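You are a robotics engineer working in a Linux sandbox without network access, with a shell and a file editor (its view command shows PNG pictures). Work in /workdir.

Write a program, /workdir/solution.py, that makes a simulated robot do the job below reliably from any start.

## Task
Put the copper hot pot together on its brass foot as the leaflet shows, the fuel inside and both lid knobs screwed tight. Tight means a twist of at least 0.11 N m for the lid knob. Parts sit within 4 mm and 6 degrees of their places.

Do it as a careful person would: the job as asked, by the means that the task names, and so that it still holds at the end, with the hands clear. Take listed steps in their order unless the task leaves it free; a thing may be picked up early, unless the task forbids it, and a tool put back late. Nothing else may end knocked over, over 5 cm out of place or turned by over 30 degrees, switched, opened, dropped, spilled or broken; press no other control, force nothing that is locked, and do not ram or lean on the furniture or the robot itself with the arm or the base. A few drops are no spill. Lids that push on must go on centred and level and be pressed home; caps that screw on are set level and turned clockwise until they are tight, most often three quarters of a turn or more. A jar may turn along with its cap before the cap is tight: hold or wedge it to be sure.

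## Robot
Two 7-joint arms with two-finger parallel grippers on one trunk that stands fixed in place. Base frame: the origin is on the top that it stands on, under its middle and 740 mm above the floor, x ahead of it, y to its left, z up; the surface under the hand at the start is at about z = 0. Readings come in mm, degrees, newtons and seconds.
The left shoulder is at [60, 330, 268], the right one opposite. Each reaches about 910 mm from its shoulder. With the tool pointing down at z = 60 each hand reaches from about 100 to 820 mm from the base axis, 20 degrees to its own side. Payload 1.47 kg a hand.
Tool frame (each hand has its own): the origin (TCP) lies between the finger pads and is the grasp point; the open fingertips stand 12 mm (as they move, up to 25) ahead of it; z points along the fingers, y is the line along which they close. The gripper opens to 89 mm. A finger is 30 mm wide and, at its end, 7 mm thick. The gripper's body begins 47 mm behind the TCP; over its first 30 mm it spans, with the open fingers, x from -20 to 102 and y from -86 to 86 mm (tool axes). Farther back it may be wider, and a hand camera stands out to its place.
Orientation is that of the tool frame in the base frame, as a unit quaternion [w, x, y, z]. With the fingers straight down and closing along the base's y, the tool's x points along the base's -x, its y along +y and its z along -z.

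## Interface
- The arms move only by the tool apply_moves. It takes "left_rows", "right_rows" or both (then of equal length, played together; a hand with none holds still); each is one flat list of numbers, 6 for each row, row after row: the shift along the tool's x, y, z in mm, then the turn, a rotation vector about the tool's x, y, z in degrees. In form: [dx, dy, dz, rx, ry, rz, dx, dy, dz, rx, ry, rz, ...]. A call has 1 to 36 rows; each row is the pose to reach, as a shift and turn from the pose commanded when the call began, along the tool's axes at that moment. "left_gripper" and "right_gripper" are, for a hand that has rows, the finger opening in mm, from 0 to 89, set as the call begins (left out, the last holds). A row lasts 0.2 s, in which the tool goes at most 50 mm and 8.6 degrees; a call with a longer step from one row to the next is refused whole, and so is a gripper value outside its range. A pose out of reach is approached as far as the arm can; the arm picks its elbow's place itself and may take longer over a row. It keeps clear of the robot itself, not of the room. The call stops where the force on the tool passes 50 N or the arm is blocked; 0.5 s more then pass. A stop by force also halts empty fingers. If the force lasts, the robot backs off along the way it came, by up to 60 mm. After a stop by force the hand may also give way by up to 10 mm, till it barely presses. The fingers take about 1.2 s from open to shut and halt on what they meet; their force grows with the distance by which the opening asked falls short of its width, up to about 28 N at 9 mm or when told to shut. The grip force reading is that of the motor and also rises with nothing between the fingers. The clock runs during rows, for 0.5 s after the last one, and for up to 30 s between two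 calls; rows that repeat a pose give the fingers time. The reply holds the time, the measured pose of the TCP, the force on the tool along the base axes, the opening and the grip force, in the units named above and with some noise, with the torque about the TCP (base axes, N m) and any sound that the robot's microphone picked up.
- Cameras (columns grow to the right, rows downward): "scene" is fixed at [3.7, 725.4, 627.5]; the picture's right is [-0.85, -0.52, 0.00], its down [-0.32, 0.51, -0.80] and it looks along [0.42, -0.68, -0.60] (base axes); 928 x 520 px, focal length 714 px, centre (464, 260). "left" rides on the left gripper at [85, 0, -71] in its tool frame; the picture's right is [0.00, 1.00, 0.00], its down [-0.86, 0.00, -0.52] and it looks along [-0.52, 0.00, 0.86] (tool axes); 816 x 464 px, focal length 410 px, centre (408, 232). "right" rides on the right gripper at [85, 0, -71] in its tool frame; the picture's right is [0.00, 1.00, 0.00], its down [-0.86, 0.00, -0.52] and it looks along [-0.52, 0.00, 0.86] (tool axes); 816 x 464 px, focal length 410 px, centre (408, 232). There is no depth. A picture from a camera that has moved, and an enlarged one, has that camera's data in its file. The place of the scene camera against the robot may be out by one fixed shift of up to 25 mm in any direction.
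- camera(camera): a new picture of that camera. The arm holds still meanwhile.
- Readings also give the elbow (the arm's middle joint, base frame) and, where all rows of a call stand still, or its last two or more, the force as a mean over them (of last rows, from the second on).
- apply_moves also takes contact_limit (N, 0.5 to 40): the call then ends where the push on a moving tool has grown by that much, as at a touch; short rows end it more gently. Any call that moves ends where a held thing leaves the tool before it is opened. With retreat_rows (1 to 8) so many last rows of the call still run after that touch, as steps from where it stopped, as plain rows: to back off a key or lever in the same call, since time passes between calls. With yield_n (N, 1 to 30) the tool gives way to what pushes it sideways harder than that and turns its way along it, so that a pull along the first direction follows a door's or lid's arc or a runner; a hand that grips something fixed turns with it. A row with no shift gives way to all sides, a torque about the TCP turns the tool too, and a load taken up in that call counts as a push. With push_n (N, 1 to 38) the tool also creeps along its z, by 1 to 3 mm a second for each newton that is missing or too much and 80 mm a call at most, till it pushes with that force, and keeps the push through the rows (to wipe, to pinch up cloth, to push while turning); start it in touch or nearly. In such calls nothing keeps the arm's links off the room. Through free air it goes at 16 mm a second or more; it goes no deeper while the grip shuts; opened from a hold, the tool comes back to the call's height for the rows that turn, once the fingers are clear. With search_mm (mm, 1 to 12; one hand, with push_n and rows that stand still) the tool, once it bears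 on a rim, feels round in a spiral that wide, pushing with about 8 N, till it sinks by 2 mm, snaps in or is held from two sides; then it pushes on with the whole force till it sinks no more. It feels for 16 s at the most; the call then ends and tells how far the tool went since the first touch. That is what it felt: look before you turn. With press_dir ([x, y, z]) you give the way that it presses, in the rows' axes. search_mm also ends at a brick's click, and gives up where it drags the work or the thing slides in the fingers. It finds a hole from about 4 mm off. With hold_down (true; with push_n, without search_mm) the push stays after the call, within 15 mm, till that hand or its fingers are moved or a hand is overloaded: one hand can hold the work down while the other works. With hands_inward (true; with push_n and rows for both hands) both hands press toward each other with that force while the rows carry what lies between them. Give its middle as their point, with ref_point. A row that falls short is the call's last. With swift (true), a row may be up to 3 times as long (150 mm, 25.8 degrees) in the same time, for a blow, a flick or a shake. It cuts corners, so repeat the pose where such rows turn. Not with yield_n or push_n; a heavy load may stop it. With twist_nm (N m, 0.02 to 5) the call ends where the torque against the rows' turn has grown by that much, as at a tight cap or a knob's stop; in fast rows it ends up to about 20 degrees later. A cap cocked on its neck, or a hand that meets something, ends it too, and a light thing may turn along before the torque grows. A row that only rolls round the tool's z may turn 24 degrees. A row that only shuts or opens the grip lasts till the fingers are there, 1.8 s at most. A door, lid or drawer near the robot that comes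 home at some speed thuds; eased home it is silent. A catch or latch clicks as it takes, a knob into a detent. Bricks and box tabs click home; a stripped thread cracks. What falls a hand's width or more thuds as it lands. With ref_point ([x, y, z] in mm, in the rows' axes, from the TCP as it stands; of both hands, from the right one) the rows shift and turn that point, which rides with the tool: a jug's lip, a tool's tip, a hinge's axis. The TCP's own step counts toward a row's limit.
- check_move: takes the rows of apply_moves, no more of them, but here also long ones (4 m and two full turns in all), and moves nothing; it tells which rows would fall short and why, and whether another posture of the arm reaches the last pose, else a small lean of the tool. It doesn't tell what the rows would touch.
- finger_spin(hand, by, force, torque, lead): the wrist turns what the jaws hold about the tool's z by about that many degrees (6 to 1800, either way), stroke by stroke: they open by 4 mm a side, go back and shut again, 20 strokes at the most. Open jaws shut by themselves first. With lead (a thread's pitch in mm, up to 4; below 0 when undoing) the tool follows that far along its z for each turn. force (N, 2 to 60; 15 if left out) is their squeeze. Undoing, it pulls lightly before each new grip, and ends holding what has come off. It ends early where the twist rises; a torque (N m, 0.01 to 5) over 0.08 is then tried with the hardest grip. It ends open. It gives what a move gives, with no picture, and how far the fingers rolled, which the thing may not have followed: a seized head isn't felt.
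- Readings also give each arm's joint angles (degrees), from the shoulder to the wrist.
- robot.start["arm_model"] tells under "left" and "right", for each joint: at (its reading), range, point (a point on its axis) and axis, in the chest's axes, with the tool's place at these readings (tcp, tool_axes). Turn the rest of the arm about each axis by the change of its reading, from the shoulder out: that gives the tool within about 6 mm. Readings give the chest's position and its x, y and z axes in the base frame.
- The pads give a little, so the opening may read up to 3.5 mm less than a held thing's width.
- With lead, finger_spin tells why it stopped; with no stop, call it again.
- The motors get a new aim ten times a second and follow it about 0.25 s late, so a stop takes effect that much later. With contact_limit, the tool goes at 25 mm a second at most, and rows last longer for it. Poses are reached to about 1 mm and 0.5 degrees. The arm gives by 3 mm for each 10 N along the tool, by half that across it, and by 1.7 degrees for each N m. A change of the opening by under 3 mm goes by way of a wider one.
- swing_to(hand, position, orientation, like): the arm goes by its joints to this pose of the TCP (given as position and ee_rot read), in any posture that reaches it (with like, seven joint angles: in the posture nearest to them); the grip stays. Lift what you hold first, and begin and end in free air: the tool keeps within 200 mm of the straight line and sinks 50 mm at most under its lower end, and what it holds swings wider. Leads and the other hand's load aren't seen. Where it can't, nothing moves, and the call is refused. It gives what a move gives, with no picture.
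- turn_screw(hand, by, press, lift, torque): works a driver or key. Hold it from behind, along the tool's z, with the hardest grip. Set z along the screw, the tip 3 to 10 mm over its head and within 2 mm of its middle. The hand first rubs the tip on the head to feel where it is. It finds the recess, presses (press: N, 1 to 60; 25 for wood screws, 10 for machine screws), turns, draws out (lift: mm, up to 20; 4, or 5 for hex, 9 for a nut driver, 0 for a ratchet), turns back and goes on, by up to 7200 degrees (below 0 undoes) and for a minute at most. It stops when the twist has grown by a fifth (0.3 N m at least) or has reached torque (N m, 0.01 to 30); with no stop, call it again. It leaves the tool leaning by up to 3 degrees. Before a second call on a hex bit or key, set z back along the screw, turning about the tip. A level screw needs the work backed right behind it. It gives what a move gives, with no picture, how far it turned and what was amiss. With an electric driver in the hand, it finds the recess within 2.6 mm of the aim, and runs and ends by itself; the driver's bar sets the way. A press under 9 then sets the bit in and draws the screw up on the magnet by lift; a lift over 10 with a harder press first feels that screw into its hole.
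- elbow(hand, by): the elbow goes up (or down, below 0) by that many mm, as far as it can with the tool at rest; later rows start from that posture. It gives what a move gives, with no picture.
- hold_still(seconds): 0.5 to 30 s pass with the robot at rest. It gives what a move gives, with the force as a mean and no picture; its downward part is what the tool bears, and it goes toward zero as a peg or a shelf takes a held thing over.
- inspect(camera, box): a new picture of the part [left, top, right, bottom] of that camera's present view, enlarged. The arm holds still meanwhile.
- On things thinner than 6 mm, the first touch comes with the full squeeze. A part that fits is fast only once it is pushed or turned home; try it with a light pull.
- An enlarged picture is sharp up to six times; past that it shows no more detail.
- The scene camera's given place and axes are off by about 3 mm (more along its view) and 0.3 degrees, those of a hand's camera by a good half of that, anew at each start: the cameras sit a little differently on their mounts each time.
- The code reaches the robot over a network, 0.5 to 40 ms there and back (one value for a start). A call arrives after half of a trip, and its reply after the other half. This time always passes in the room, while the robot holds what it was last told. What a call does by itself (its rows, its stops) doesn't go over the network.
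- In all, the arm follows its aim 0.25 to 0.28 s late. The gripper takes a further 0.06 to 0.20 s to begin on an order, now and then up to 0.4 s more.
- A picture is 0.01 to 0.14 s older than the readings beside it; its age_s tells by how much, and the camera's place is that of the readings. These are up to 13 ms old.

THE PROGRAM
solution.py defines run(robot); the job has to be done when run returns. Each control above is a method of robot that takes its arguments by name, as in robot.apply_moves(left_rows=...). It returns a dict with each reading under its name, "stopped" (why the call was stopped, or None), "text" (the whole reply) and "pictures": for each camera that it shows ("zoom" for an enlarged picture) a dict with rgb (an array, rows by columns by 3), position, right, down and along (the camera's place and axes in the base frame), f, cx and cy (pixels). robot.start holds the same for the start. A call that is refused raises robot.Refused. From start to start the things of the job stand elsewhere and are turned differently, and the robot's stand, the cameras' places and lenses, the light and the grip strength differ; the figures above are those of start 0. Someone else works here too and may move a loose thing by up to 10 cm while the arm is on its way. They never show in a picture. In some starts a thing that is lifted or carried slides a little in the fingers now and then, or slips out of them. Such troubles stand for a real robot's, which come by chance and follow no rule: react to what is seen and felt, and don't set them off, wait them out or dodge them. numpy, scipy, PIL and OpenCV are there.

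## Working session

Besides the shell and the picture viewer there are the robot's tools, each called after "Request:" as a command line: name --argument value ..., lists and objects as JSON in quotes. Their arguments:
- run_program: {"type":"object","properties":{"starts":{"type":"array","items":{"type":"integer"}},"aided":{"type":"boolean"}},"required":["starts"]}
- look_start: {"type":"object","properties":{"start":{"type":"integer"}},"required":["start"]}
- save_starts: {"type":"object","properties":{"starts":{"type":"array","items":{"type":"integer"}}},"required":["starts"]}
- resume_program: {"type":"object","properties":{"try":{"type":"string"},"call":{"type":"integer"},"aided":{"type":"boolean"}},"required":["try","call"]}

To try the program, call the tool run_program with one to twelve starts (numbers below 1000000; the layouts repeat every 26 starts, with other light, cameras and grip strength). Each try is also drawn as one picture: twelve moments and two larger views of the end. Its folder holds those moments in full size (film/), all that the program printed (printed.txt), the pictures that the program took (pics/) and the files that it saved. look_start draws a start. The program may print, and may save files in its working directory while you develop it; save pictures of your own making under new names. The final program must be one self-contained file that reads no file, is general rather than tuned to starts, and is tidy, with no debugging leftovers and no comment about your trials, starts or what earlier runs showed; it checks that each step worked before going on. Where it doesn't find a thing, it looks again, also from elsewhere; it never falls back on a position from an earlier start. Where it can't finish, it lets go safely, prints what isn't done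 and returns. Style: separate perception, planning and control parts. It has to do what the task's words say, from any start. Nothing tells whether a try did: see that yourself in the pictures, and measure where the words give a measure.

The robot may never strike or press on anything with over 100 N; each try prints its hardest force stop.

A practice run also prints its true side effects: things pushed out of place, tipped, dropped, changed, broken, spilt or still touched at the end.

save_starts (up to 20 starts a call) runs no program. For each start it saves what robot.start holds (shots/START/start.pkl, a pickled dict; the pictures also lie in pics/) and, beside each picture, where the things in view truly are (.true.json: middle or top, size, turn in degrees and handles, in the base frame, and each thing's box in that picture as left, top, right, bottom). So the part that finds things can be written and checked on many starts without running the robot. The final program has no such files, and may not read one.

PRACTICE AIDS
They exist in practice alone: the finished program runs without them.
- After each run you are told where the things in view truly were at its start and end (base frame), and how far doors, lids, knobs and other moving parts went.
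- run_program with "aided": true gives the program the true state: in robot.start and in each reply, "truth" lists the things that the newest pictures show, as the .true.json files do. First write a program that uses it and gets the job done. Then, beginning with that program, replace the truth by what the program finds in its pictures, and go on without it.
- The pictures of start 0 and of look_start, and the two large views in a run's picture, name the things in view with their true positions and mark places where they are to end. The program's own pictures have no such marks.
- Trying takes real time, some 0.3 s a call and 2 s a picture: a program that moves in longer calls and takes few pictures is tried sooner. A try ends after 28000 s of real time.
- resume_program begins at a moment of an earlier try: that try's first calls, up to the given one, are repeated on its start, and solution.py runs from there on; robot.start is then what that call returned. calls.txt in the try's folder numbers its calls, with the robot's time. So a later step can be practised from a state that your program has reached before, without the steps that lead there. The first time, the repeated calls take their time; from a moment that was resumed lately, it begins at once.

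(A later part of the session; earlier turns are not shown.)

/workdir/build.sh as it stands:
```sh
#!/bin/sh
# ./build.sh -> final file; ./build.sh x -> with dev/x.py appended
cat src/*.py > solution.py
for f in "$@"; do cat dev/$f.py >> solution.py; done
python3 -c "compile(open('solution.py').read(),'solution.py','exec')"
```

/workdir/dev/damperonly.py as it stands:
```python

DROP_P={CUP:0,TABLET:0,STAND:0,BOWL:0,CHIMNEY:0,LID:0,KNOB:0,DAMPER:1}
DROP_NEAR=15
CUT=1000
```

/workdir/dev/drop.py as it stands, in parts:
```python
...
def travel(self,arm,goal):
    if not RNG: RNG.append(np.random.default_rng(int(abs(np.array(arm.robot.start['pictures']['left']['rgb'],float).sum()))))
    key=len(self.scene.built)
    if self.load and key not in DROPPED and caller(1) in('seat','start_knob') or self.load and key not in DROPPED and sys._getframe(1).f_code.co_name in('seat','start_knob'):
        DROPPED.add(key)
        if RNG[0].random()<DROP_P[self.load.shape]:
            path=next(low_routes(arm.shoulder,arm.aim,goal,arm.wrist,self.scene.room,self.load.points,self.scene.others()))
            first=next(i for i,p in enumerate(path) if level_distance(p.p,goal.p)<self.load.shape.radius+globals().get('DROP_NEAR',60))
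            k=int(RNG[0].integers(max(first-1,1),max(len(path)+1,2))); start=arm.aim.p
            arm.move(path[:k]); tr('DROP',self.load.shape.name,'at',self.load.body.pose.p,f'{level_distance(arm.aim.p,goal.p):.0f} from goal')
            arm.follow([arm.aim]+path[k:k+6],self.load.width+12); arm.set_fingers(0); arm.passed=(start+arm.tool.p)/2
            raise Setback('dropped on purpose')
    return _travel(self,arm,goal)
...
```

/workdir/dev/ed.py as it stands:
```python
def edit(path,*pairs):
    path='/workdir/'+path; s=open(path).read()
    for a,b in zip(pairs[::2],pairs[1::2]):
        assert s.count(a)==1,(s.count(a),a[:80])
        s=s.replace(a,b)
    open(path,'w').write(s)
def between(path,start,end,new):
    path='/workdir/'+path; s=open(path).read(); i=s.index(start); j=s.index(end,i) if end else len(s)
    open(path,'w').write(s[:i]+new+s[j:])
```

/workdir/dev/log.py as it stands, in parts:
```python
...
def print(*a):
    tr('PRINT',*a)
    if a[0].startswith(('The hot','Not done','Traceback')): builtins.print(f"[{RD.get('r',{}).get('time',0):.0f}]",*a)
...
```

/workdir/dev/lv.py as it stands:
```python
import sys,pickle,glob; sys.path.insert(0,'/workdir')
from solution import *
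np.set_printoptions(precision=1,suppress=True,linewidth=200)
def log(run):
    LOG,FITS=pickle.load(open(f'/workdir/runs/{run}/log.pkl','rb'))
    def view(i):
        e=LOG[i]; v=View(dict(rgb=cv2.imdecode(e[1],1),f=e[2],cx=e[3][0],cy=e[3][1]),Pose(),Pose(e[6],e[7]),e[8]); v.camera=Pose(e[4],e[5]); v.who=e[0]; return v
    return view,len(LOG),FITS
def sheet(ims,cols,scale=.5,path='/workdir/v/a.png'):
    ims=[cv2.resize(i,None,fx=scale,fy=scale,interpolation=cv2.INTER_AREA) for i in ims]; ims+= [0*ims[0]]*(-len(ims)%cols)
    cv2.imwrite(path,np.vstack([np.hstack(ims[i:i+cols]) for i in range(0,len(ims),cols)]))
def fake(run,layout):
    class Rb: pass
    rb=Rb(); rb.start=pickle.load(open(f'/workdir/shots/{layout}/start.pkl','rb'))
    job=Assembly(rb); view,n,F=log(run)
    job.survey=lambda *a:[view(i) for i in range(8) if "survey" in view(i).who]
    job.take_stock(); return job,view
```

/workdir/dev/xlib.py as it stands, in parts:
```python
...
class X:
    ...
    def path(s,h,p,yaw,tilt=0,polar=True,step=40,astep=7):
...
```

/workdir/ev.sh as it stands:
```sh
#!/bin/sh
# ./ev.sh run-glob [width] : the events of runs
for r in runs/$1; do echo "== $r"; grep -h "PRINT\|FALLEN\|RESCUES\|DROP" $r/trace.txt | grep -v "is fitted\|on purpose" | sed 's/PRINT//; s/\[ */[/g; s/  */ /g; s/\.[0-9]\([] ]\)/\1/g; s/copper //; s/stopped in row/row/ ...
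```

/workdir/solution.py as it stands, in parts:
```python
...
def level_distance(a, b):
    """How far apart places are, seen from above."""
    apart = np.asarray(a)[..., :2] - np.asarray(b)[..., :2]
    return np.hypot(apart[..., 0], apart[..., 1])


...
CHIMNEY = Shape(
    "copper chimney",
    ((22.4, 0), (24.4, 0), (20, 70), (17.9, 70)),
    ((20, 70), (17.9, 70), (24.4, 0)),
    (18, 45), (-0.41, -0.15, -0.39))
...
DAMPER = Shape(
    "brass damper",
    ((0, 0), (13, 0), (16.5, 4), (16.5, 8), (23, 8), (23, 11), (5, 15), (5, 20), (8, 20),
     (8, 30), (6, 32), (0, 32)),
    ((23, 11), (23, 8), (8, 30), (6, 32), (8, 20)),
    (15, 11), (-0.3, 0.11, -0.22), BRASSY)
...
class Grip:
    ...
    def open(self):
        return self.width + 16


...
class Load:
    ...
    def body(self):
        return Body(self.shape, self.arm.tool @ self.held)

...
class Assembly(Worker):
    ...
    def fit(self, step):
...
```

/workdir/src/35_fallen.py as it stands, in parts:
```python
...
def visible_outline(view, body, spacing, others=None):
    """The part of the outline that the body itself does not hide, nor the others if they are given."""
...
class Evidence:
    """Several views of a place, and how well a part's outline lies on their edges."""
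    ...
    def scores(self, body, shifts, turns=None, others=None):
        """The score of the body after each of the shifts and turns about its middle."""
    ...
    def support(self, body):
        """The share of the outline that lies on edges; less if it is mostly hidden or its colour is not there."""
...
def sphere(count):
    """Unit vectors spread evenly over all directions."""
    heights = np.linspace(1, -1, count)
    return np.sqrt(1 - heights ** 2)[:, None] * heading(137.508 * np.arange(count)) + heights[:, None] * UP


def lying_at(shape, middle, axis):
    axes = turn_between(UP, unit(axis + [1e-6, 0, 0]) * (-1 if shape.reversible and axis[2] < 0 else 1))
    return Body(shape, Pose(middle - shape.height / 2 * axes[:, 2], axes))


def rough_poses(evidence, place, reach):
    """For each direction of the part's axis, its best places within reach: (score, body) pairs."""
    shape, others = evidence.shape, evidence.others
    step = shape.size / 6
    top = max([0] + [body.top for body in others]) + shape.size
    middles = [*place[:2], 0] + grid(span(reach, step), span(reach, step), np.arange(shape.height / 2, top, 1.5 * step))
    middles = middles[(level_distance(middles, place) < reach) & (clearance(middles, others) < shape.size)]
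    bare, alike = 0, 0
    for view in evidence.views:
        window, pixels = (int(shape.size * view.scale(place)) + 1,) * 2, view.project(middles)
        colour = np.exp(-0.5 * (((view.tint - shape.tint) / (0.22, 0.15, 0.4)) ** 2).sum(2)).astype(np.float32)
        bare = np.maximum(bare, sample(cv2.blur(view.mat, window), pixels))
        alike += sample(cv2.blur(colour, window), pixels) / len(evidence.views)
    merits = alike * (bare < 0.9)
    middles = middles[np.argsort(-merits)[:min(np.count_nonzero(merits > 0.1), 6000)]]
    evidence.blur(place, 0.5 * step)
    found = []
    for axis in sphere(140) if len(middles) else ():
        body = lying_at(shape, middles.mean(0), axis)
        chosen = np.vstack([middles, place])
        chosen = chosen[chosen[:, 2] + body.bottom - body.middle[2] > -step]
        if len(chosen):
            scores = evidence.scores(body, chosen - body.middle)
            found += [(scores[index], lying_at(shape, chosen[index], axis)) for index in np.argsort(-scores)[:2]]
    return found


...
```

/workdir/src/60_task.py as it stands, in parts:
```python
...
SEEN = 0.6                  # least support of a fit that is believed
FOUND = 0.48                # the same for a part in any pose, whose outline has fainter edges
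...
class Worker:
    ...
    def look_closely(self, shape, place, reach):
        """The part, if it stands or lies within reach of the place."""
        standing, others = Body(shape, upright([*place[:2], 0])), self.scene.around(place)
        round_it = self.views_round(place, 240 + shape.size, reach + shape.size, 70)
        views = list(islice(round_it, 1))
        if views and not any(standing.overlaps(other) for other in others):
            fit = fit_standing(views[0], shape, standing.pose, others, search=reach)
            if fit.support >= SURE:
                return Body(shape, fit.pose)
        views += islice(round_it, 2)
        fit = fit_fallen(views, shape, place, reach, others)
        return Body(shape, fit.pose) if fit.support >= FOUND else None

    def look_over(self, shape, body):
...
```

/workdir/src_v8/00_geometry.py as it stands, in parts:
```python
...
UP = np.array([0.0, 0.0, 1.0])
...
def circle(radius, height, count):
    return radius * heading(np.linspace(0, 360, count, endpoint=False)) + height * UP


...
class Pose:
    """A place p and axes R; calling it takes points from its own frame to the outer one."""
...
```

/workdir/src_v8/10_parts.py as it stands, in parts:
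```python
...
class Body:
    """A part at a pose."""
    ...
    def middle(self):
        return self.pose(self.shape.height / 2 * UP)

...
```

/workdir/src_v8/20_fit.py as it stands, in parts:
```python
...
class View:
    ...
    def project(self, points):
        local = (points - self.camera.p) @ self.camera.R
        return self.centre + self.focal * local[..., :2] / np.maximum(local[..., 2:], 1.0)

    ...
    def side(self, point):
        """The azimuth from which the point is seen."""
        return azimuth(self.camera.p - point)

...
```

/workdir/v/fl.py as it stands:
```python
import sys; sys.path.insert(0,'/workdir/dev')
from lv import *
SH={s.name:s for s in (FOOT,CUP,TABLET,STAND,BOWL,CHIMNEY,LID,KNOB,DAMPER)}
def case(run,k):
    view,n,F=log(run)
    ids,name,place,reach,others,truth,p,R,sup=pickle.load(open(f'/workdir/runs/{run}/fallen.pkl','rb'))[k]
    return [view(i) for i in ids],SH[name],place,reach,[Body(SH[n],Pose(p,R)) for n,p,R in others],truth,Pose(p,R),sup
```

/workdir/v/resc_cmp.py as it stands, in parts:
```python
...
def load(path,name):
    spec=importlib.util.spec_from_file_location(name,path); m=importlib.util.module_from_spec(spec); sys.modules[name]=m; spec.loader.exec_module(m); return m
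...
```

```bash
cd /workdir && ./ev.sh '044_*' 170 | grep -v "RESCUES\|is tight"; tail -2 v/c5a.txt
```

```text
== runs/044_start4006
[155] Setback: row 10 (left hand): the held thing left the tool.
[176] FALLEN 0 [28, 29, 30] bowl at [338. 742 37] reach 64 -> [269 714 70] tilt 61 sup 0.10 cpu 5 truth [([222.0, 478.0, 57], 33)]
[197] FALLEN 1 [31, 32, 33] bowl at [97. 362. 37] reach 64 -> [126 338 138] tilt 90 sup 0.22 cpu 9 truth [([222.0, 478.0, 57], 33)]
[227] FALLEN 2 [35, 36, 37] bowl at [218. 482 37] reach 64 -> [222 477 57] tilt 33 sup 0.76 cpu 9 truth [([222.0, 478.0, 57], 33)]
[227] Moving the bowl to a free place; it is tilted by 33 degrees.
[705] DROP brass damper at [226. 302 192] 67 from goal
[762] The hot pot is together.
== runs/044_start4007
[601] DROP brass damper at [271 348 201] 61 from goal
[653] The hot pot is together.
== runs/044_start4008
[180] Setback: row 4 (left hand): the held thing left the tool.
[242] Setback: row 7 (left hand): the held thing left the tool.
[286] FALLEN 0 [46, 47, 48] chimney at [168 262 35. ] reach 41 -> [167 319 22] tilt 94 sup 0.84 cpu 3 truth [([168.0, 320.0, 23], 94)]
[286] Moving the chimney to a free place; it is tilted by 94 degrees.
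[322] FALLEN 1 [49, 50, 51] chimney at [336 226 42] reach 41 -> [326 193. 23] tilt 94 sup 0.84 cpu 3 truth [([327.0, 193.0, 23], 94)]
[322] Moving the chimney to a free place; it is tilted by 94 degrees.
[359] FALLEN 2 [52, 53, 54] chimney at [344 212. 43] reach 41 -> [367 153 28] tilt 86 sup 0.44 cpu 2 truth [([361.0, 151.0, 23], 94)]
[376] FALLEN 3 [56, 57, 58] chimney at [369. 123. 35.] reach 41 -> [361. 151 22] tilt 94 sup 0.87 cpu 4 truth [([361.0, 151.0, 23], 94)]
[376] Moving the chimney to a free place; it is tilted by 94 degrees.
[457] Setback: row 2 (left hand): the held thing left the tool.
[838] DROP brass damper at [226 46 202] 7 from goal
[871] FALLEN 4 [97, 98, 99, 100] brass damper at [221 51. 94] reach 112 -> [221 50 195] tilt 1 sup 0.82 cpu 35 truth [([221.0, 50.0, 196], 0)]
[913] FALLEN 5 [101, 102, 103] brass damper at [221 50 195] reach 30 -> [221 49 196] tilt 0 sup 0.94 cpu 18 truth [([221.0, 50.0, 196], 0)]
[936] The hot pot is together.
== runs/044_start4009
[576] DROP brass damper at [308 23 174. ] 68 from goal
[611] FALLEN 0 [61, 62, 63] brass damper at [565 -51 16. ] reach 30 -> [567 -43 28] tilt 15 sup 0.09 cpu 5 truth [([305.0, 14.0, 131], 0)]
[651] FALLEN 1 [64, 65, 66] brass damper at [110 -284. 16. ] reach 30 -> [115. -286 17] tilt 114 sup 0.37 cpu 5 truth [([305.0, 14.0, 131], 0)]
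[680] FALLEN 2 [67, 68, 69, 70] brass damper at [276 83 94. ] reach 112 -> [305 14 132] tilt 2 sup 0.39 cpu 33 truth [([305.0, 14.0, 131], 0)]
[721] FALLEN 3 [71, 72, 73] brass damper at [305 14 132] reach 30 -> [304 14 131] tilt 0 sup 0.93 cpu 15 truth [([305.0, 14.0, 131], 0)]
[721] Moving the brass damper to a free place; it is tilted by 0 degrees.
[798] The hot pot is together.
== runs/044_start4011
[253] Setback: the lid knob is no longer under the hand.
[267] The lid knob is not where it was.
[595] Setback: row 8 (right hand): the held thing left the tool.
[641] The hot pot is together.
== runs/044_start4012
[619] DROP brass damper at [268 60 203] 7 from goal
[653] FALLEN 0 [62, 63, 64, 65] brass damper at [265. 65. 94] reach 112 -> [265 64 196] tilt 1 sup 0.81 cpu 38 truth [([266.0, 65.0, 196], 0)]
[696] FALLEN 1 [66, 67, 68] brass damper at [265 64 196] reach 30 -> [267. 63 148] tilt 4 sup 0.53 cpu 19 truth [([266.0, 65.0, 196], 0)]
[696] Moving the brass damper to a free place; it is tilted by 4 degrees.
[724] Setback: the fingers did not get round the brass damper.
[740] FALLEN 2 [69, 70, 71] brass damper at [267. 63 148] reach 30 -> [266 63 145] tilt 11 sup 0.50 cpu 20 truth [([266.0, 65.0, 196], 0)]
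[740] Moving the brass damper to a free place; it is tilted by 11 degrees.
[771] Setback: the fingers did not get round the brass damper.
[784] FALLEN 3 [72, 73, 74] brass damper at [266 63 145] reach 30 -> [266. 64 196] tilt 0 sup 0.94 cpu 22 truth [([266.0, 65.0, 196], 0)]
[814] The hot pot is together.
028_start2022 6 himney old err 0 sup 0.83 | new err 0 sup 0.84 moved 0
043_start4006 1 damper old err 61 sup 0.54 | new err 1 sup 0.92 moved 62
```

```bash
cd /workdir && ./build.sh && cd v && cat > c2.py <<'E'
from fl import *
views,shape,place,reach,others,truth,pose,sup=case(sys.argv[1],int(sys.argv[2]))
evidence, random = Evidence(views, shape, others), np.random.default_rng(0)
print([(v.camera.p-place,round(v.side(place))) for v in views])
found = rough_poses(evidence, place, reach)
T=lying_at(shape,np.array(truth[0][0],float),UP)
print('true',evidence.scores(T,np.zeros((1,3)))[0],evidence.scores(T,np.zeros((1,3)),None,others)[0],[('%.3f %.3f'%(s,evidence.scores(b,np.zeros((1,3)),None,others)[0]),round(b.middle[2]),round(b.pose.tilt)) for s,b in sorted(found,key=lambda e:-e[0])[:32:3]])
print(evidence.support(Body(shape,pose)),[ (len(a),c) for a,b,c in [visible_outline(v,Body(shape,pose),shape.size/15,others) for v in views]])
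ims=[]
for v in views:
    im=v.rgb[...,::-1].copy()
    p,t,w=visible_outline(v,Body(shape,pose),shape.size/15,others)
    for q in v.project(p): cv2.circle(im,tuple(int(x) for x in q),1,(0,0,255),-1)
    ims.append(im)
sheet(ims,3,.6)
E
python3 c2.py 044_start4012 1
```

```text
[(array([ 97.2,  96.7, 225.1]), 45), (array([119.2, -68.6, 225. ]), -30), (array([ -35.2, -131.6,  225. ]), -105)]
true 0.16300986780896579 0.16300986780896579 [('0.163 0.163', 196, 0), ('0.149 0.073', 144, 14), ('0.145 0.121', 144, 20), ('0.135 0.106', 150, 20), ('0.131 0.102', 144, 24), ('0.126 0.101', 144, 29), ('0.123 0.105', 144, 37), ('0.122 0.021', 126, 180), ('0.121 0.045', 126, 158), ('0.120 0.063', 150, 28), ('0.118 0.114', 132, 156)]
Fit(pose=<solution.Pose object at 0x7fbfc96411d0>, support=np.float64(0.5167581152874723), points=347) [(90, 219), (125, 219), (132, 219)]
```

View /workdir/v/a.png

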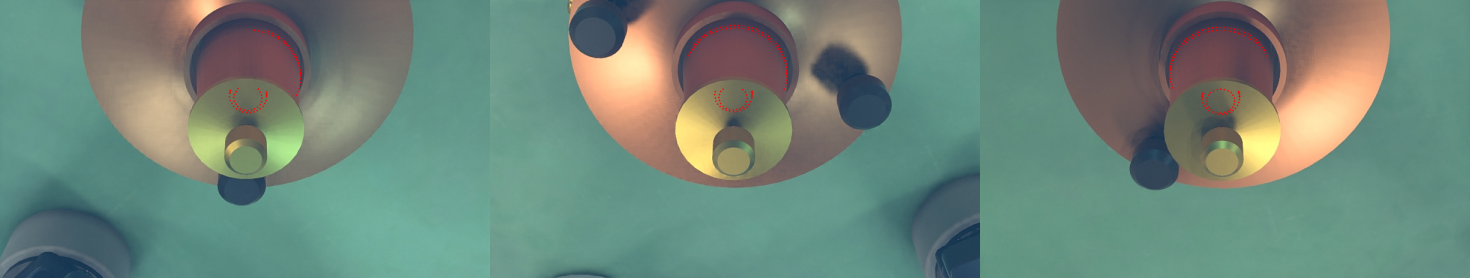

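```bash
cd /workdir && cp solution.py v/sol_before.py && cat > v/e.py <<'E'
import sys; sys.path.insert(0,'/workdir/dev')
from ed import edit
edit('src/35_fallen.py',
'''            scores = evidence.scores(body, chosen - body.middle)
            found += [(scores[index], lying_at(shape, chosen[index], axis)) for index in np.argsort(-scores)[:2]]
    return found
''','''            best = chosen[np.argsort(-evidence.scores(body, chosen - body.middle))]
            elsewhere = best[np.linalg.norm(best - best[0], axis=1) > shape.size]
            bodies += [lying_at(shape, middle, axis) for middle in (*best[:2], *elsewhere[:1])]
    return [(evidence.scores(body, np.zeros((1, 3)), others=others)[0], body) for body in bodies]
''',
'''    found = []
    for axis in sphere(140)''','''    bodies = []
    for axis in sphere(140)''')
E
python3 v/e.py && ./build.sh && cat > v/c6.py <<'E'
from fl import *
import time, sol_before as old
part=int(sys.argv[1]); cases=[]
for f in sorted(glob.glob('/workdir/runs/*/fallen.pkl')):
    run=f.split('/')[-2]
    if not glob.glob(f'/workdir/runs/{run}/log.pkl'): continue
    seen=[]
    for k,e in enumerate(pickle.load(open(f,'rb'))):
        ids,name,place,reach,others,truth,p,R,sup=e
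        t=[t for t in truth if level_distance(np.array(t[0],float),np.array(place,float))<reach]
        if not t or len(ids)<2: continue
        key=(name,round(reach),tuple(np.round(np.array(t[0][0])/8)))
        if key in seen: continue
        seen.append(key)
        if min([level_distance(o[1],np.array(t[0][0],float)) for o in others],default=999)<130: cases.append((run,k,t[0]))
print(len(cases))
OSH={s.name:s for s in (old.FOOT,old.CUP,old.TABLET,old.STAND,old.BOWL,old.CHIMNEY,old.LID,old.KNOB,old.DAMPER)}
for run,k,t in cases[::-1][part::2]:
    views,shape,place,reach,others,truth,pose,sup=case(run,k); place=np.array(place,float); out=''
    for fn in (old.rough_poses,rough_poses):
        t0=time.process_time(); r=sorted(fn(Evidence(views,shape,others),place,reach),key=lambda e:-e[0])
        good=[i for i,(s,b) in enumerate(r) if np.linalg.norm(b.middle-t[0])<0.3*shape.size and (abs(b.pose.tilt-(t[1] or 0))<25 or shape.reversible and abs(180-b.pose.tilt-(t[1] or 0))<25)]
        out+=' | rank %s n30 %d cpu %.0f'%(good[0] if good else '-',sum(i<30 for i in good),time.process_time()-t0)
    print(run[:3],run[9:],k,shape.name[-5:],'r%.0f'%reach,out,flush=True)
E
cd v; export OMP_NUM_THREADS=1; (timeout 560 python3 c6.py 0 > c6a.txt 2>&1 &); timeout 550 python3 c6.py 1 > c6b.txt 2>&1; sleep 15; cat c6a.txt c6b.txt | grep -v "rank 0 .*rank 0 "; cat c6a.txt c6b.txt | wc -l; grep -h "^04" c6?.txt
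```

```text
65
043 4006 4 amper r30  | rank 9 n30 2 cpu 1 | rank 5 n30 3 cpu 4
028 2021 9  knob r103  | rank - n30 0 cpu 22 | rank 3 n30 3 cpu 23
022 203 2 g lid r170  | rank 0 n30 7 cpu 9 | rank 7 n30 5 cpu 11
022 200 6  knob r24  | rank 4 n30 5 cpu 1 | rank 4 n30 5 cpu 3
65
043 4024 3  knob r24  | rank 10 n30 3 cpu 1 | rank 10 n30 3 cpu 2
043 4021 1  knob r24  | rank 24 n30 1 cpu 1 | rank 24 n30 1 cpu 3
028 2021 7  knob r24  | rank 0 n30 7 cpu 1 | rank 1 n30 10 cpu 4
022 203 5  knob r24  | rank 17 n30 1 cpu 1 | rank 15 n30 1 cpu 2
55
044 4012 1 amper r30  | rank 0 n30 1 cpu 12 | rank 0 n30 3 cpu 15
044 4009 3 amper r30  | rank 0 n30 14 cpu 10 | rank 0 n30 14 cpu 13
044 4008 5 amper r30  | rank 0 n30 6 cpu 12 | rank 0 n30 9 cpu 13
044 4006 2  bowl r64  | rank 0 n30 23 cpu 1 | rank 0 n30 21 cpu 4
043 4024 0  knob r24  | rank 0 n30 11 cpu 2 | rank 0 n30 11 cpu 4
043 4021 6 amper r112  | rank 0 n30 8 cpu 21 | rank 0 n30 8 cpu 26
043 4006 4 amper r30  | rank 9 n30 2 cpu 1 | rank 5 n30 3 cpu 4
043 4006 1 amper r30  | rank 0 n30 2 cpu 10 | rank 0 n30 5 cpu 15
044 4012 0 amper r112  | rank 0 n30 9 cpu 25 | rank 0 n30 11 cpu 32
044 4009 2 amper r112  | rank 0 n30 14 cpu 23 | rank 0 n30 14 cpu 26
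044 4008 4 amper r112  | rank 0 n30 12 cpu 22 | rank 0 n30 14 cpu 30
043 4024 3  knob r24  | rank 10 n30 3 cpu 1 | rank 10 n30 3 cpu 2
043 4021 7 amper r30  | rank 0 n30 8 cpu 13 | rank 0 n30 10 cpu 18
043 4021 1  knob r24  | rank 24 n30 1 cpu 1 | rank 24 n30 1 cpu 3
043 4006 3 amper r30  | rank 0 n30 16 cpu 2 | rank 0 n30 16 cpu 6
043 4006 0 amper r112  | rank 0 n30 7 cpu 29 | rank 0 n30 9 cpu 29
```

```bash
cd /workdir && pkill -f c6.py; sed -i 's/DROP_NEAR=15/DROP_NEAR=-16/' dev/damperonly.py && sed -i 's/k=int(RNG\[0\].integers(max(first-1,1),/k=int(RNG[0].integers(max(first-1+2*("DROP_NEAR" in globals()),1),/' dev/drop.py && grep -n "k=int" dev/drop.py && ./build.sh log cut damperonly drop
```

```text
14:            k=int(RNG[0].integers(max(first-1+2*("DROP_NEAR" in globals()),1),max(len(path)+1,2))); start=arm.aim.p
```

Request:
run_program --starts '[4007,4009,4012,4013]' --aided true

```text
start 4007: the program ran to its end; ended at 767 s after 550 calls; force stops 0; side effects: none; picture: runs/045_start4007/film.png
truly, at the start (base frame, mm): brass foot middle [221.0, 383.0, 7.0], turned -93.0 degrees; fuel cup middle [379.0, 562.0, 11.0], turned 75.0 degrees; fuel tablet middle [253.0, 549.0, 9.0], turned -2.0 degrees; vented stand middle [408.0, 670.0, 29.0], turned 82.0 degrees; copper bowl middle [101.0, 591.0, 38.0], turned 121.0 degrees; copper chimney middle [340.0, 235.0, 35.0], turned -25.0 degrees; ring lid middle [201.0, 90.0, 16.0], turned -180.0 degrees; brass damper middle [441.0, 216.0, 16.0], turned -79.0 degrees; lid knob middle [376.0, 435.0, 13.0], turned -94.0 degrees; lid knob middle [358.0, 115.0, 13.0], turned -82.0 degrees; slotted divider middle [296.0, -36.0, 37.0], turned 0.0 degrees; bitter melon ring middle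 [106.0, 858.0, 13.0], turned 90.0 degrees; slotted divider middle [296.0, -71.0, 37.0], turned 0.0 degrees; bitter melon ring middle [179.0, 858.0, 13.0], turned 107.0 degrees; slotted divider middle [296.0, -106.0, 37.0], turned 0.0 degrees; pierced corn round middle [106.0, 932.0, 17.0], turned 90.0 degrees
truly, at the end (base frame, mm): brass foot middle [221.0, 383.0, 7.0], turned -93.0 degrees; fuel cup middle [221.0, 382.0, 17.0], turned 104.0 degrees; vented stand middle [221.0, 383.0, 35.0], turned -159.0 degrees; copper bowl middle [221.0, 384.0, 94.0], turned 105.0 degrees; copper chimney middle [221.0, 384.0, 153.0], turned 5.0 degrees; ring lid middle [220.0, 383.0, 122.0], turned -76.0 degrees; brass damper middle [221.0, 384.0, 196.0], turned -18.0 degrees; lid knob middle [235.0, 320.0, 128.0], turned 143.0 degrees; lid knob middle [204.0, 447.0, 128.0], turned 82.0 degrees; square pot middle [296.0, -325.0, 32.0], turned -90.0 degrees
[767] The hot pot is together.

start 4009: the program ran to its end; ended at 693 s after 503 calls; force stops 0; side effects: none; picture: runs/045_start4009/film.png
truly, at the start (base frame, mm): brass foot middle [277.0, 83.0, 7.0], turned -68.0 degrees; fuel cup middle [425.0, 227.0, 11.0], turned 103.0 degrees; fuel tablet middle [466.0, 154.0, 9.0], turned -178.0 degrees; vented stand middle [454.0, 322.0, 29.0], turned 87.0 degrees; copper bowl middle [245.0, 307.0, 38.0], turned 32.0 degrees; copper chimney middle [436.0, -27.0, 35.0], turned 44.0 degrees; ring lid middle [288.0, -118.0, 16.0], turned -86.0 degrees; brass damper middle [427.0, -152.0, 16.0], turned -71.0 degrees; lid knob middle [494.0, -136.0, 13.0], turned -95.0 degrees; lid knob middle [455.0, -291.0, 13.0], turned 43.0 degrees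; bitter melon ring middle [375.0, 508.0, 13.0], turned 141.0 degrees; bitter melon ring middle [303.0, 508.0, 13.0], turned 124.0 degrees; copper pot leaflet middle [635.0, 82.0, 133.0], turned -88.0 degrees; slotted divider middle [346.0, -386.0, 37.0], turned 0.0 degrees; bitter melon ring middle [229.0, 508.0, 13.0], turned 107.0 degrees; slotted divider middle [346.0, -422.0, 37.0], turned 0.0 degrees
truly, at the end (base frame, mm): brass foot middle [277.0, 83.0, 7.0], turned -68.0 degrees; fuel cup middle [277.0, 83.0, 17.0], turned 73.0 degrees; fuel tablet middle [277.0, 83.0, 19.0], turned 167.0 degrees; vented stand middle [278.0, 83.0, 35.0], turned 40.0 degrees; copper bowl middle [277.0, 82.0, 94.0], turned -32.0 degrees; copper chimney middle [276.0, 82.0, 153.0], turned 42.0 degrees; ring lid middle [277.0, 83.0, 122.0], turned -31.0 degrees; brass damper middle [277.0, 83.0, 196.0], turned -38.0 degrees; lid knob middle [221.0, 116.0, 128.0], turned 144.0 degrees; lid knob middle [333.0, 50.0, 128.0], turned 14.0 degrees; pierced corn round middle [229.0, 582.0, 17.0], turned 107.0 degrees; pierced corn round middle [157.0, 582.0, 17.0], turned 90.0 degrees; pierced corn round middle [303.0, 582.0, 17.0], turned 124.0 degrees; pierced lotus slice middle [208.0, 695.0, 12.0], turned 141.0 degrees; bitter melon ring middle [229.0, 508.0, 13.0], turned 107.0 degrees; fish cake tube middle [131.0, 695.0, 17.0], turned 141.0 degrees
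[693] The hot pot is together.

start 4012: the program ran to its end; ended at 756 s after 537 calls; force stops 0; side effects: none; picture: runs/045_start4012/film.png
truly, at the start (base frame, mm): brass foot middle [265.0, 65.0, 7.0], turned -96.0 degrees; fuel cup middle [451.0, 179.0, 11.0], turned -111.0 degrees; fuel tablet middle [478.0, 71.0, 9.0], turned 83.0 degrees; vented stand middle [451.0, 286.0, 29.0], turned 104.0 degrees; copper bowl middle [272.0, 293.0, 38.0], turned -3.0 degrees; copper chimney middle [404.0, 101.0, 35.0], turned 90.0 degrees; ring lid middle [249.0, -245.0, 16.0], turned 73.0 degrees; brass damper middle [393.0, -30.0, 16.0], turned -180.0 degrees; lid knob middle [274.0, -94.0, 13.0], turned 54.0 degrees; lid knob middle [434.0, -302.0, 13.0], turned 166.0 degrees; copper pot leaflet middle [633.0, 52.0, 133.0], turned -91.0 degrees; slotted divider middle [346.0, -386.0, 37.0], turned 0.0 degrees; slotted divider middle [346.0, -422.0, 37.0], turned 0.0 degrees; bitter melon ring middle [375.0, 508.0, 13.0], turned 141.0 degrees; slotted divider middle [346.0, -456.0, 37.0], turned 0.0 degrees; divider rack middle [346.0, -439.0, 14.0], turned -90.0 degrees
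truly, at the end (base frame, mm): brass foot middle [265.0, 65.0, 7.0], turned -96.0 degrees; fuel cup middle [265.0, 65.0, 17.0], turned -141.0 degrees; vented stand middle [266.0, 65.0, 35.0], turned 59.0 degrees; copper bowl middle [266.0, 64.0, 94.0], turned 42.0 degrees; copper chimney middle [266.0, 64.0, 153.0], turned 72.0 degrees; ring lid middle [266.0, 65.0, 122.0], turned 42.0 degrees; brass damper middle [266.0, 64.0, 196.0], turned -176.0 degrees; lid knob middle [217.0, 21.0, 128.0], turned 3.0 degrees; lid knob middle [314.0, 108.0, 128.0], turned -153.0 degrees; pierced corn round middle [229.0, 582.0, 17.0], turned 107.0 degrees; pierced corn round middle [157.0, 582.0, 17.0], turned 90.0 degrees; bitter melon ring middle [229.0, 508.0, 13.0], turned 107.0 degrees; food tray middle [266.0, 545.0, 6.0], turned -90.0 degrees; slotted divider middle [346.0, -492.0, 37.0], turned 0.0 degrees; square pot middle [346.0, -675.0, 32.0], turned -90.0 degrees; bitter melon ring middle [157.0, 508.0, 13.0], turned 90.0 degrees
[756] The hot pot is together.

start 4013: the program ran to its end; ended at 677 s after 511 calls; force stops 0; side effects: none; picture: runs/045_start4013/film.png
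truly, at the start (base frame, mm): brass foot middle [338.0, 256.0, 7.0], turned -92.0 degrees; fuel cup middle [482.0, 309.0, 11.0], turned 99.0 degrees; fuel tablet middle [353.0, 392.0, 9.0], turned -92.0 degrees; vented stand middle [403.0, 503.0, 29.0], turned 106.0 degrees; copper bowl middle [207.0, 546.0, 38.0], turned 160.0 degrees; copper chimney middle [238.0, 125.0, 35.0], turned -173.0 degrees; ring lid middle [330.0, -34.0, 16.0], turned -9.0 degrees; brass damper middle [313.0, 118.0, 16.0], turned 7.0 degrees; lid knob middle [456.0, -35.0, 13.0], turned -118.0 degrees; lid knob middle [390.0, 108.0, 13.0], turned -119.0 degrees; slotted divider middle [346.0, -186.0, 37.0], turned 0.0 degrees; copper pot leaflet middle [634.0, 278.0, 133.0], turned -91.0 degrees; slotted divider middle [346.0, -221.0, 37.0], turned 0.0 degrees; slotted divider middle [346.0, -256.0, 37.0], turned 0.0 degrees; divider rack middle [346.0, -239.0, 14.0], turned -90.0 degrees; slotted divider middle [346.0, -291.0, 37.0], turned 0.0 degrees
truly, at the end (base frame, mm): brass foot middle [338.0, 256.0, 7.0], turned -92.0 degrees; fuel cup middle [338.0, 256.0, 17.0], turned 98.0 degrees; vented stand middle [340.0, 256.0, 35.0], turned 60.0 degrees; copper bowl middle [340.0, 256.0, 94.0], turned 71.0 degrees; copper chimney middle [340.0, 257.0, 153.0], turned -144.0 degrees; ring lid middle [339.0, 255.0, 122.0], turned 71.0 degrees; brass damper middle [341.0, 256.0, 196.0], turned 32.0 degrees; lid knob middle [360.0, 317.0, 128.0], turned 76.0 degrees; bitter melon ring middle [229.0, 708.0, 13.0], turned 107.0 degrees; bitter melon ring middle [156.0, 708.0, 13.0], turned 90.0 degrees; bitter melon ring middle [302.0, 708.0, 13.0], turned 124.0 degrees; food tray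 middle [266.0, 745.0, 6.0], turned -90.0 degrees; bitter melon ring middle [375.0, 708.0, 13.0], turned 141.0 degrees; square pot middle [346.0, -475.0, 32.0], turned -90.0 degrees
[677] The hot pot is together.
```

```bash
cd /workdir && ./ev.sh '045_*' 170 | grep -v "RESCUES\|is tight"
```

```text
== runs/045_start4007
[73] Setback: the arm fell short.
[556] DROP brass damper at [222 382 205] 3 from goal
[589] FALLEN 0 [58, 59, 60] brass damper at [504. 298 16. ] reach 30 -> [509. 294 27] tilt 13 sup 0.12 cpu 6 truth [([224.0, 383.0, 202], 22)]
[613] FALLEN 1 [61, 62, 63] brass damper at [501. 451 16. ] reach 30 -> [487 443 22] tilt 80 sup 0.43 cpu 7 truth [([224.0, 383.0, 202], 22)]
[644] FALLEN 2 [64, 65, 66, 67] brass damper at [221 382 94. ] reach 112 -> [223 382 202] tilt 22 sup 0.81 cpu 33 truth [([224.0, 383.0, 202], 22)]
[688] FALLEN 3 [68, 69, 70] brass damper at [223 382 202] reach 30 -> [224. 383. 202] tilt 22 sup 0.89 cpu 19 truth [([224.0, 383.0, 202], 22)]
[688] Moving the brass damper to a free place; it is tilted by 22 degrees.
[767] The hot pot is together.
== runs/045_start4009
[566] DROP brass damper at [274 81 204] 3 from goal
[593] FALLEN 0 [57, 58, 59] brass damper at [572 -440 16. ] reach 30 -> [546. -448 22] tilt 57 sup 0.32 cpu 5 truth [([277.0, 83.0, 196], 0)]
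[624] FALLEN 1 [61, 62, 63, 64] brass damper at [276 83 94] reach 112 -> [276 82 196] tilt 1 sup 0.85 cpu 41 truth [([277.0, 83.0, 196], 0)]
[665] FALLEN 2 [65, 66, 67] brass damper at [276 82 196] reach 30 -> [276 82 195] tilt 0 sup 0.94 cpu 20 truth [([277.0, 83.0, 196], 0)]
[693] The hot pot is together.
== runs/045_start4012
[602] DROP brass damper at [265 62 206] 1 from goal
[624] FALLEN 0 [59, 60, 61] brass damper at [381. 340. 16.] reach 30 -> [381. 340. 32.] tilt 0 sup 0.00 cpu 0 truth [([266.0, 64.0, 196], 0)]
[654] FALLEN 1 [63, 64, 65] brass damper at [558 -79 16. ] reach 30 -> [573 -66 33] tilt 110 sup 0.31 cpu 7 truth [([266.0, 64.0, 196], 0)]
[686] FALLEN 2 [66, 67, 68, 69] brass damper at [265 65 93] reach 112 -> [266 63 196] tilt 1 sup 0.84 cpu 32 truth [([266.0, 64.0, 196], 0)]
[728] FALLEN 3 [70, 71, 72] brass damper at [266 63 196] reach 30 -> [266 63 196] tilt 0 sup 0.93 cpu 20 truth [([266.0, 64.0, 196], 0)]
[756] The hot pot is together.
== runs/045_start4013
[576] DROP brass damper at [337 256 206] 0 from goal
[613] FALLEN 0 [64, 65, 66, 67] brass damper at [338 256. 94] reach 112 -> [341 256 196] tilt 1 sup 0.85 cpu 41 truth [([341.0, 256.0, 196], 0)]
[654] FALLEN 1 [68, 69, 70] brass damper at [341 256 196] reach 30 -> [340 256 196. ] tilt 0 sup 0.93 cpu 16 truth [([341.0, 256.0, 196], 0)]
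[677] The hot pot is together.
```

```bash
cd /workdir && ./build.sh && cd v && cat > c7.py <<'E'
from fl import *
from collections import defaultdict
T=defaultdict(list);F=defaultdict(list)
for f in sorted(glob.glob('/workdir/runs/*/fallen.pkl')):
    run=f.split('/')[-2]
    if run<'022': continue
    for k,(ids,name,place,reach,others,truth,p,R,sup) in enumerate(pickle.load(open(f,'rb'))):
        if not truth or len(ids)>3 or (name=='fuel tablet' and run<'023'): continue
        b=Body(SH[name],Pose(p,R)); e=min(np.linalg.norm(np.array(t[0])-b.middle) for t in truth)
        (T if e<6 else F)[name].append((round(float(sup),2),run[:3],int(e)))
for n in SH: print(n,len(T[n]),sorted(T[n])[:4],'| false',len(F[n]),sorted(F[n])[::-1][:7])
E
python3 c7.py
```

```text
brass foot 0 [] | false 0 []
fuel cup 0 [] | false 0 []
fuel tablet 2 [(0.9, '028', 0), (0.91, '026', 0)] | false 1 [(0.0, '026', 83)]
vented stand 2 [(0.93, '028', 0), (0.95, '022', 0)] | false 0 []
copper bowl 6 [(0.68, '028', 0), (0.74, '022', 0), (0.75, '022', 1), (0.76, '044', 0)] | false 9 [(0.26, '022', 261), (0.25, '022', 365), (0.22, '044', 187), (0.16, '028', 315), (0.16, '028', 167), (0.14, '028', 398), (0.14, '028', 237)]
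copper chimney 8 [(0.83, '028', 0), (0.84, '044', 0), (0.84, '044', 0), (0.85, '028', 0)] | false 26 [(0.48, '026', 589), (0.47, '026', 552), (0.44, '044', 8), (0.43, '026', 532), (0.42, '026', 564), (0.4, '026', 530), (0.39, '026', 519)]
ring lid 2 [(0.75, '026', 1), (0.83, '022', 0)] | false 1 [(0.18, '022', 56)]
lid knob 43 [(0.53, '028', 4), (0.54, '028', 3), (0.57, '043', 3), (0.6, '043', 5)] | false 13 [(0.37, '028', 325), (0.32, '028', 358), (0.29, '043', 119), (0.28, '028', 418), (0.0, '043', 339), (0.0, '043', 331), (0.0, '028', 208)]
brass damper 13 [(0.75, '043', 0), (0.75, '043', 0), (0.79, '022', 0), (0.8, '022', 1)] | false 11 [(0.54, '043', 60), (0.53, '044', 47), (0.5, '044', 50), (0.43, '045', 324), (0.37, '044', 373), (0.32, '045', 620), (0.31, '045', 371)]
```

```bash
cd /workdir && cat > v/e.py <<'E'
import sys; sys.path.insert(0,'/workdir/dev')
from ed import edit
edit('src/60_task.py',
'''        return Body(shape, fit.pose) if fit.support >= FOUND else None
''','''        least = SEEN if shape in (CHIMNEY, DAMPER) else FOUND       # other things are easily taken for these
        return Body(shape, fit.pose) if fit.support >= least else None
''')
E
python3 v/e.py && ./build.sh && python3 dev/lint.py; awk 'length>120' solution.py; rm -rf src_v9; cp -r src src_v9; cp solution.py v/final_v9.py; md5sum solution.py; diff v/final_v8.py solution.py
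```

```text
once: ['__call__', '__matmul__']
undefined: set()
go_to_view unused {'yaw'}
attrs never read: set()
methods never used: []
2393 lines
1ce0d8dde85a5b356bb7174b7a238de4  solution.py
756,757c756,757
<         """The share of the outline that lies on edges; less if the part's colour is not there."""
<         hits, count, tints = 0, 0, []
---
>         """The share of the outline that lies on edges; less if it is mostly hidden or its colour is not there."""
>         hits, count, unhidden, tints = 0, 0, [], []
760c760,761
<             points, tangents, _ = visible_outline(view, body, self.shape.size / 15, self.others)
---
>             points, tangents, whole = visible_outline(view, body, self.shape.size / 15, self.others)
>             unhidden.append(len(points) / max(whole, 1))
767c768,769
<         return Fit(body.pose, hits / (count + 20) * np.interp(off_colour, (0.25, 0.45), (1, 0)), count)
---
>         trust = np.interp(off_colour, (0.25, 0.45), (1, 0)) * np.interp(np.mean(unhidden), (0.3, 0.6), (0.65, 1))
>         return Fit(body.pose, trust * hits / (count + 20), count)
797c799
<     found = []
---
>     bodies = []
800c802,803
<         chosen = middles[middles[:, 2] + body.bottom - body.middle[2] > -step]
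---
>         chosen = np.vstack([middles, place])
>         chosen = chosen[chosen[:, 2] + body.bottom - body.middle[2] > -step]
802,804c805,808
<             scores = evidence.scores(body, chosen - body.middle)
<             found += [(scores[index], lying_at(shape, chosen[index], axis)) for index in np.argsort(-scores)[:2]]
<     return found
---
>             best = chosen[np.argsort(-evidence.scores(body, chosen - body.middle))]
>             elsewhere = best[np.linalg.norm(best - best[0], axis=1) > shape.size]
>             bodies += [lying_at(shape, middle, axis) for middle in (*best[:2], *elsewhere[:1])]
>     return [(evidence.scores(body, np.zeros((1, 3)), others=others)[0], body) for body in bodies]
892a897
> PALM_ROOM = 16.0                            # of the palm and the camera beside a part
913c918,919
<     palm, camera = grid((-38, 0, 38), (-50, -17, 17, 50), [-77]), grid((55, 80, 106), (-20, 20), [-55])
---
>     palm = grid((-38, 0, 38), (-50, -17, 17, 50), (-77, -95, -113, -131) if dense else [-77])
>     camera = grid((55, 80, 106), (-20, 20), [-55])
1074,1076c1080,1082
< def scraping(points, bodies):
<     """0 for points clear of the bodies and the table, growing as more of them touch."""
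<     return 0.25 * np.clip(1.5 - clearance(points, bodies), 0, 3).sum(-1)
---
> def scraping(points, bodies, margins=1.5):
>     """0 for points clear of the bodies and the table, growing as more of them come within their margins."""
>     return 0.75 * np.clip((margins - clearance(points, bodies)) / (margins + 1.5), 0, 1).sum(-1)
1339a1346
>             margins = np.where(points[:, 2] < -50, PALM_ROOM, 1.5)
1344c1351
<                 costs[hopeful] += scraping(swept, bodies)
---
>                 costs[hopeful] += scraping(swept, bodies, margins)
1466a1474,1480
>     def can_visit(self, poses):
>         """Whether the arm can go round to each of the poses in turn."""
>         path = arc_path(self.shoulder, self.aim, poses[0], self.wrist, 200, 60)
>         for pose in poses[1:]:
>             path += arc_path(self.shoulder, path[-1], pose, 0.0, 200, 45)
>         return self.can_follow(path)
> 
1730c1744
<             if all(arm.can_reach([pose]) for pose in poses):
---
>             if arm.can_visit(poses):
1779c1793,1794
<         return Body(shape, fit.pose) if fit.support >= FOUND else None
---
>         least = SEEN if shape in (CHIMNEY, DAMPER) else FOUND       # other things are easily taken for these
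>         return Body(shape, fit.pose) if fit.support >= least else None
```

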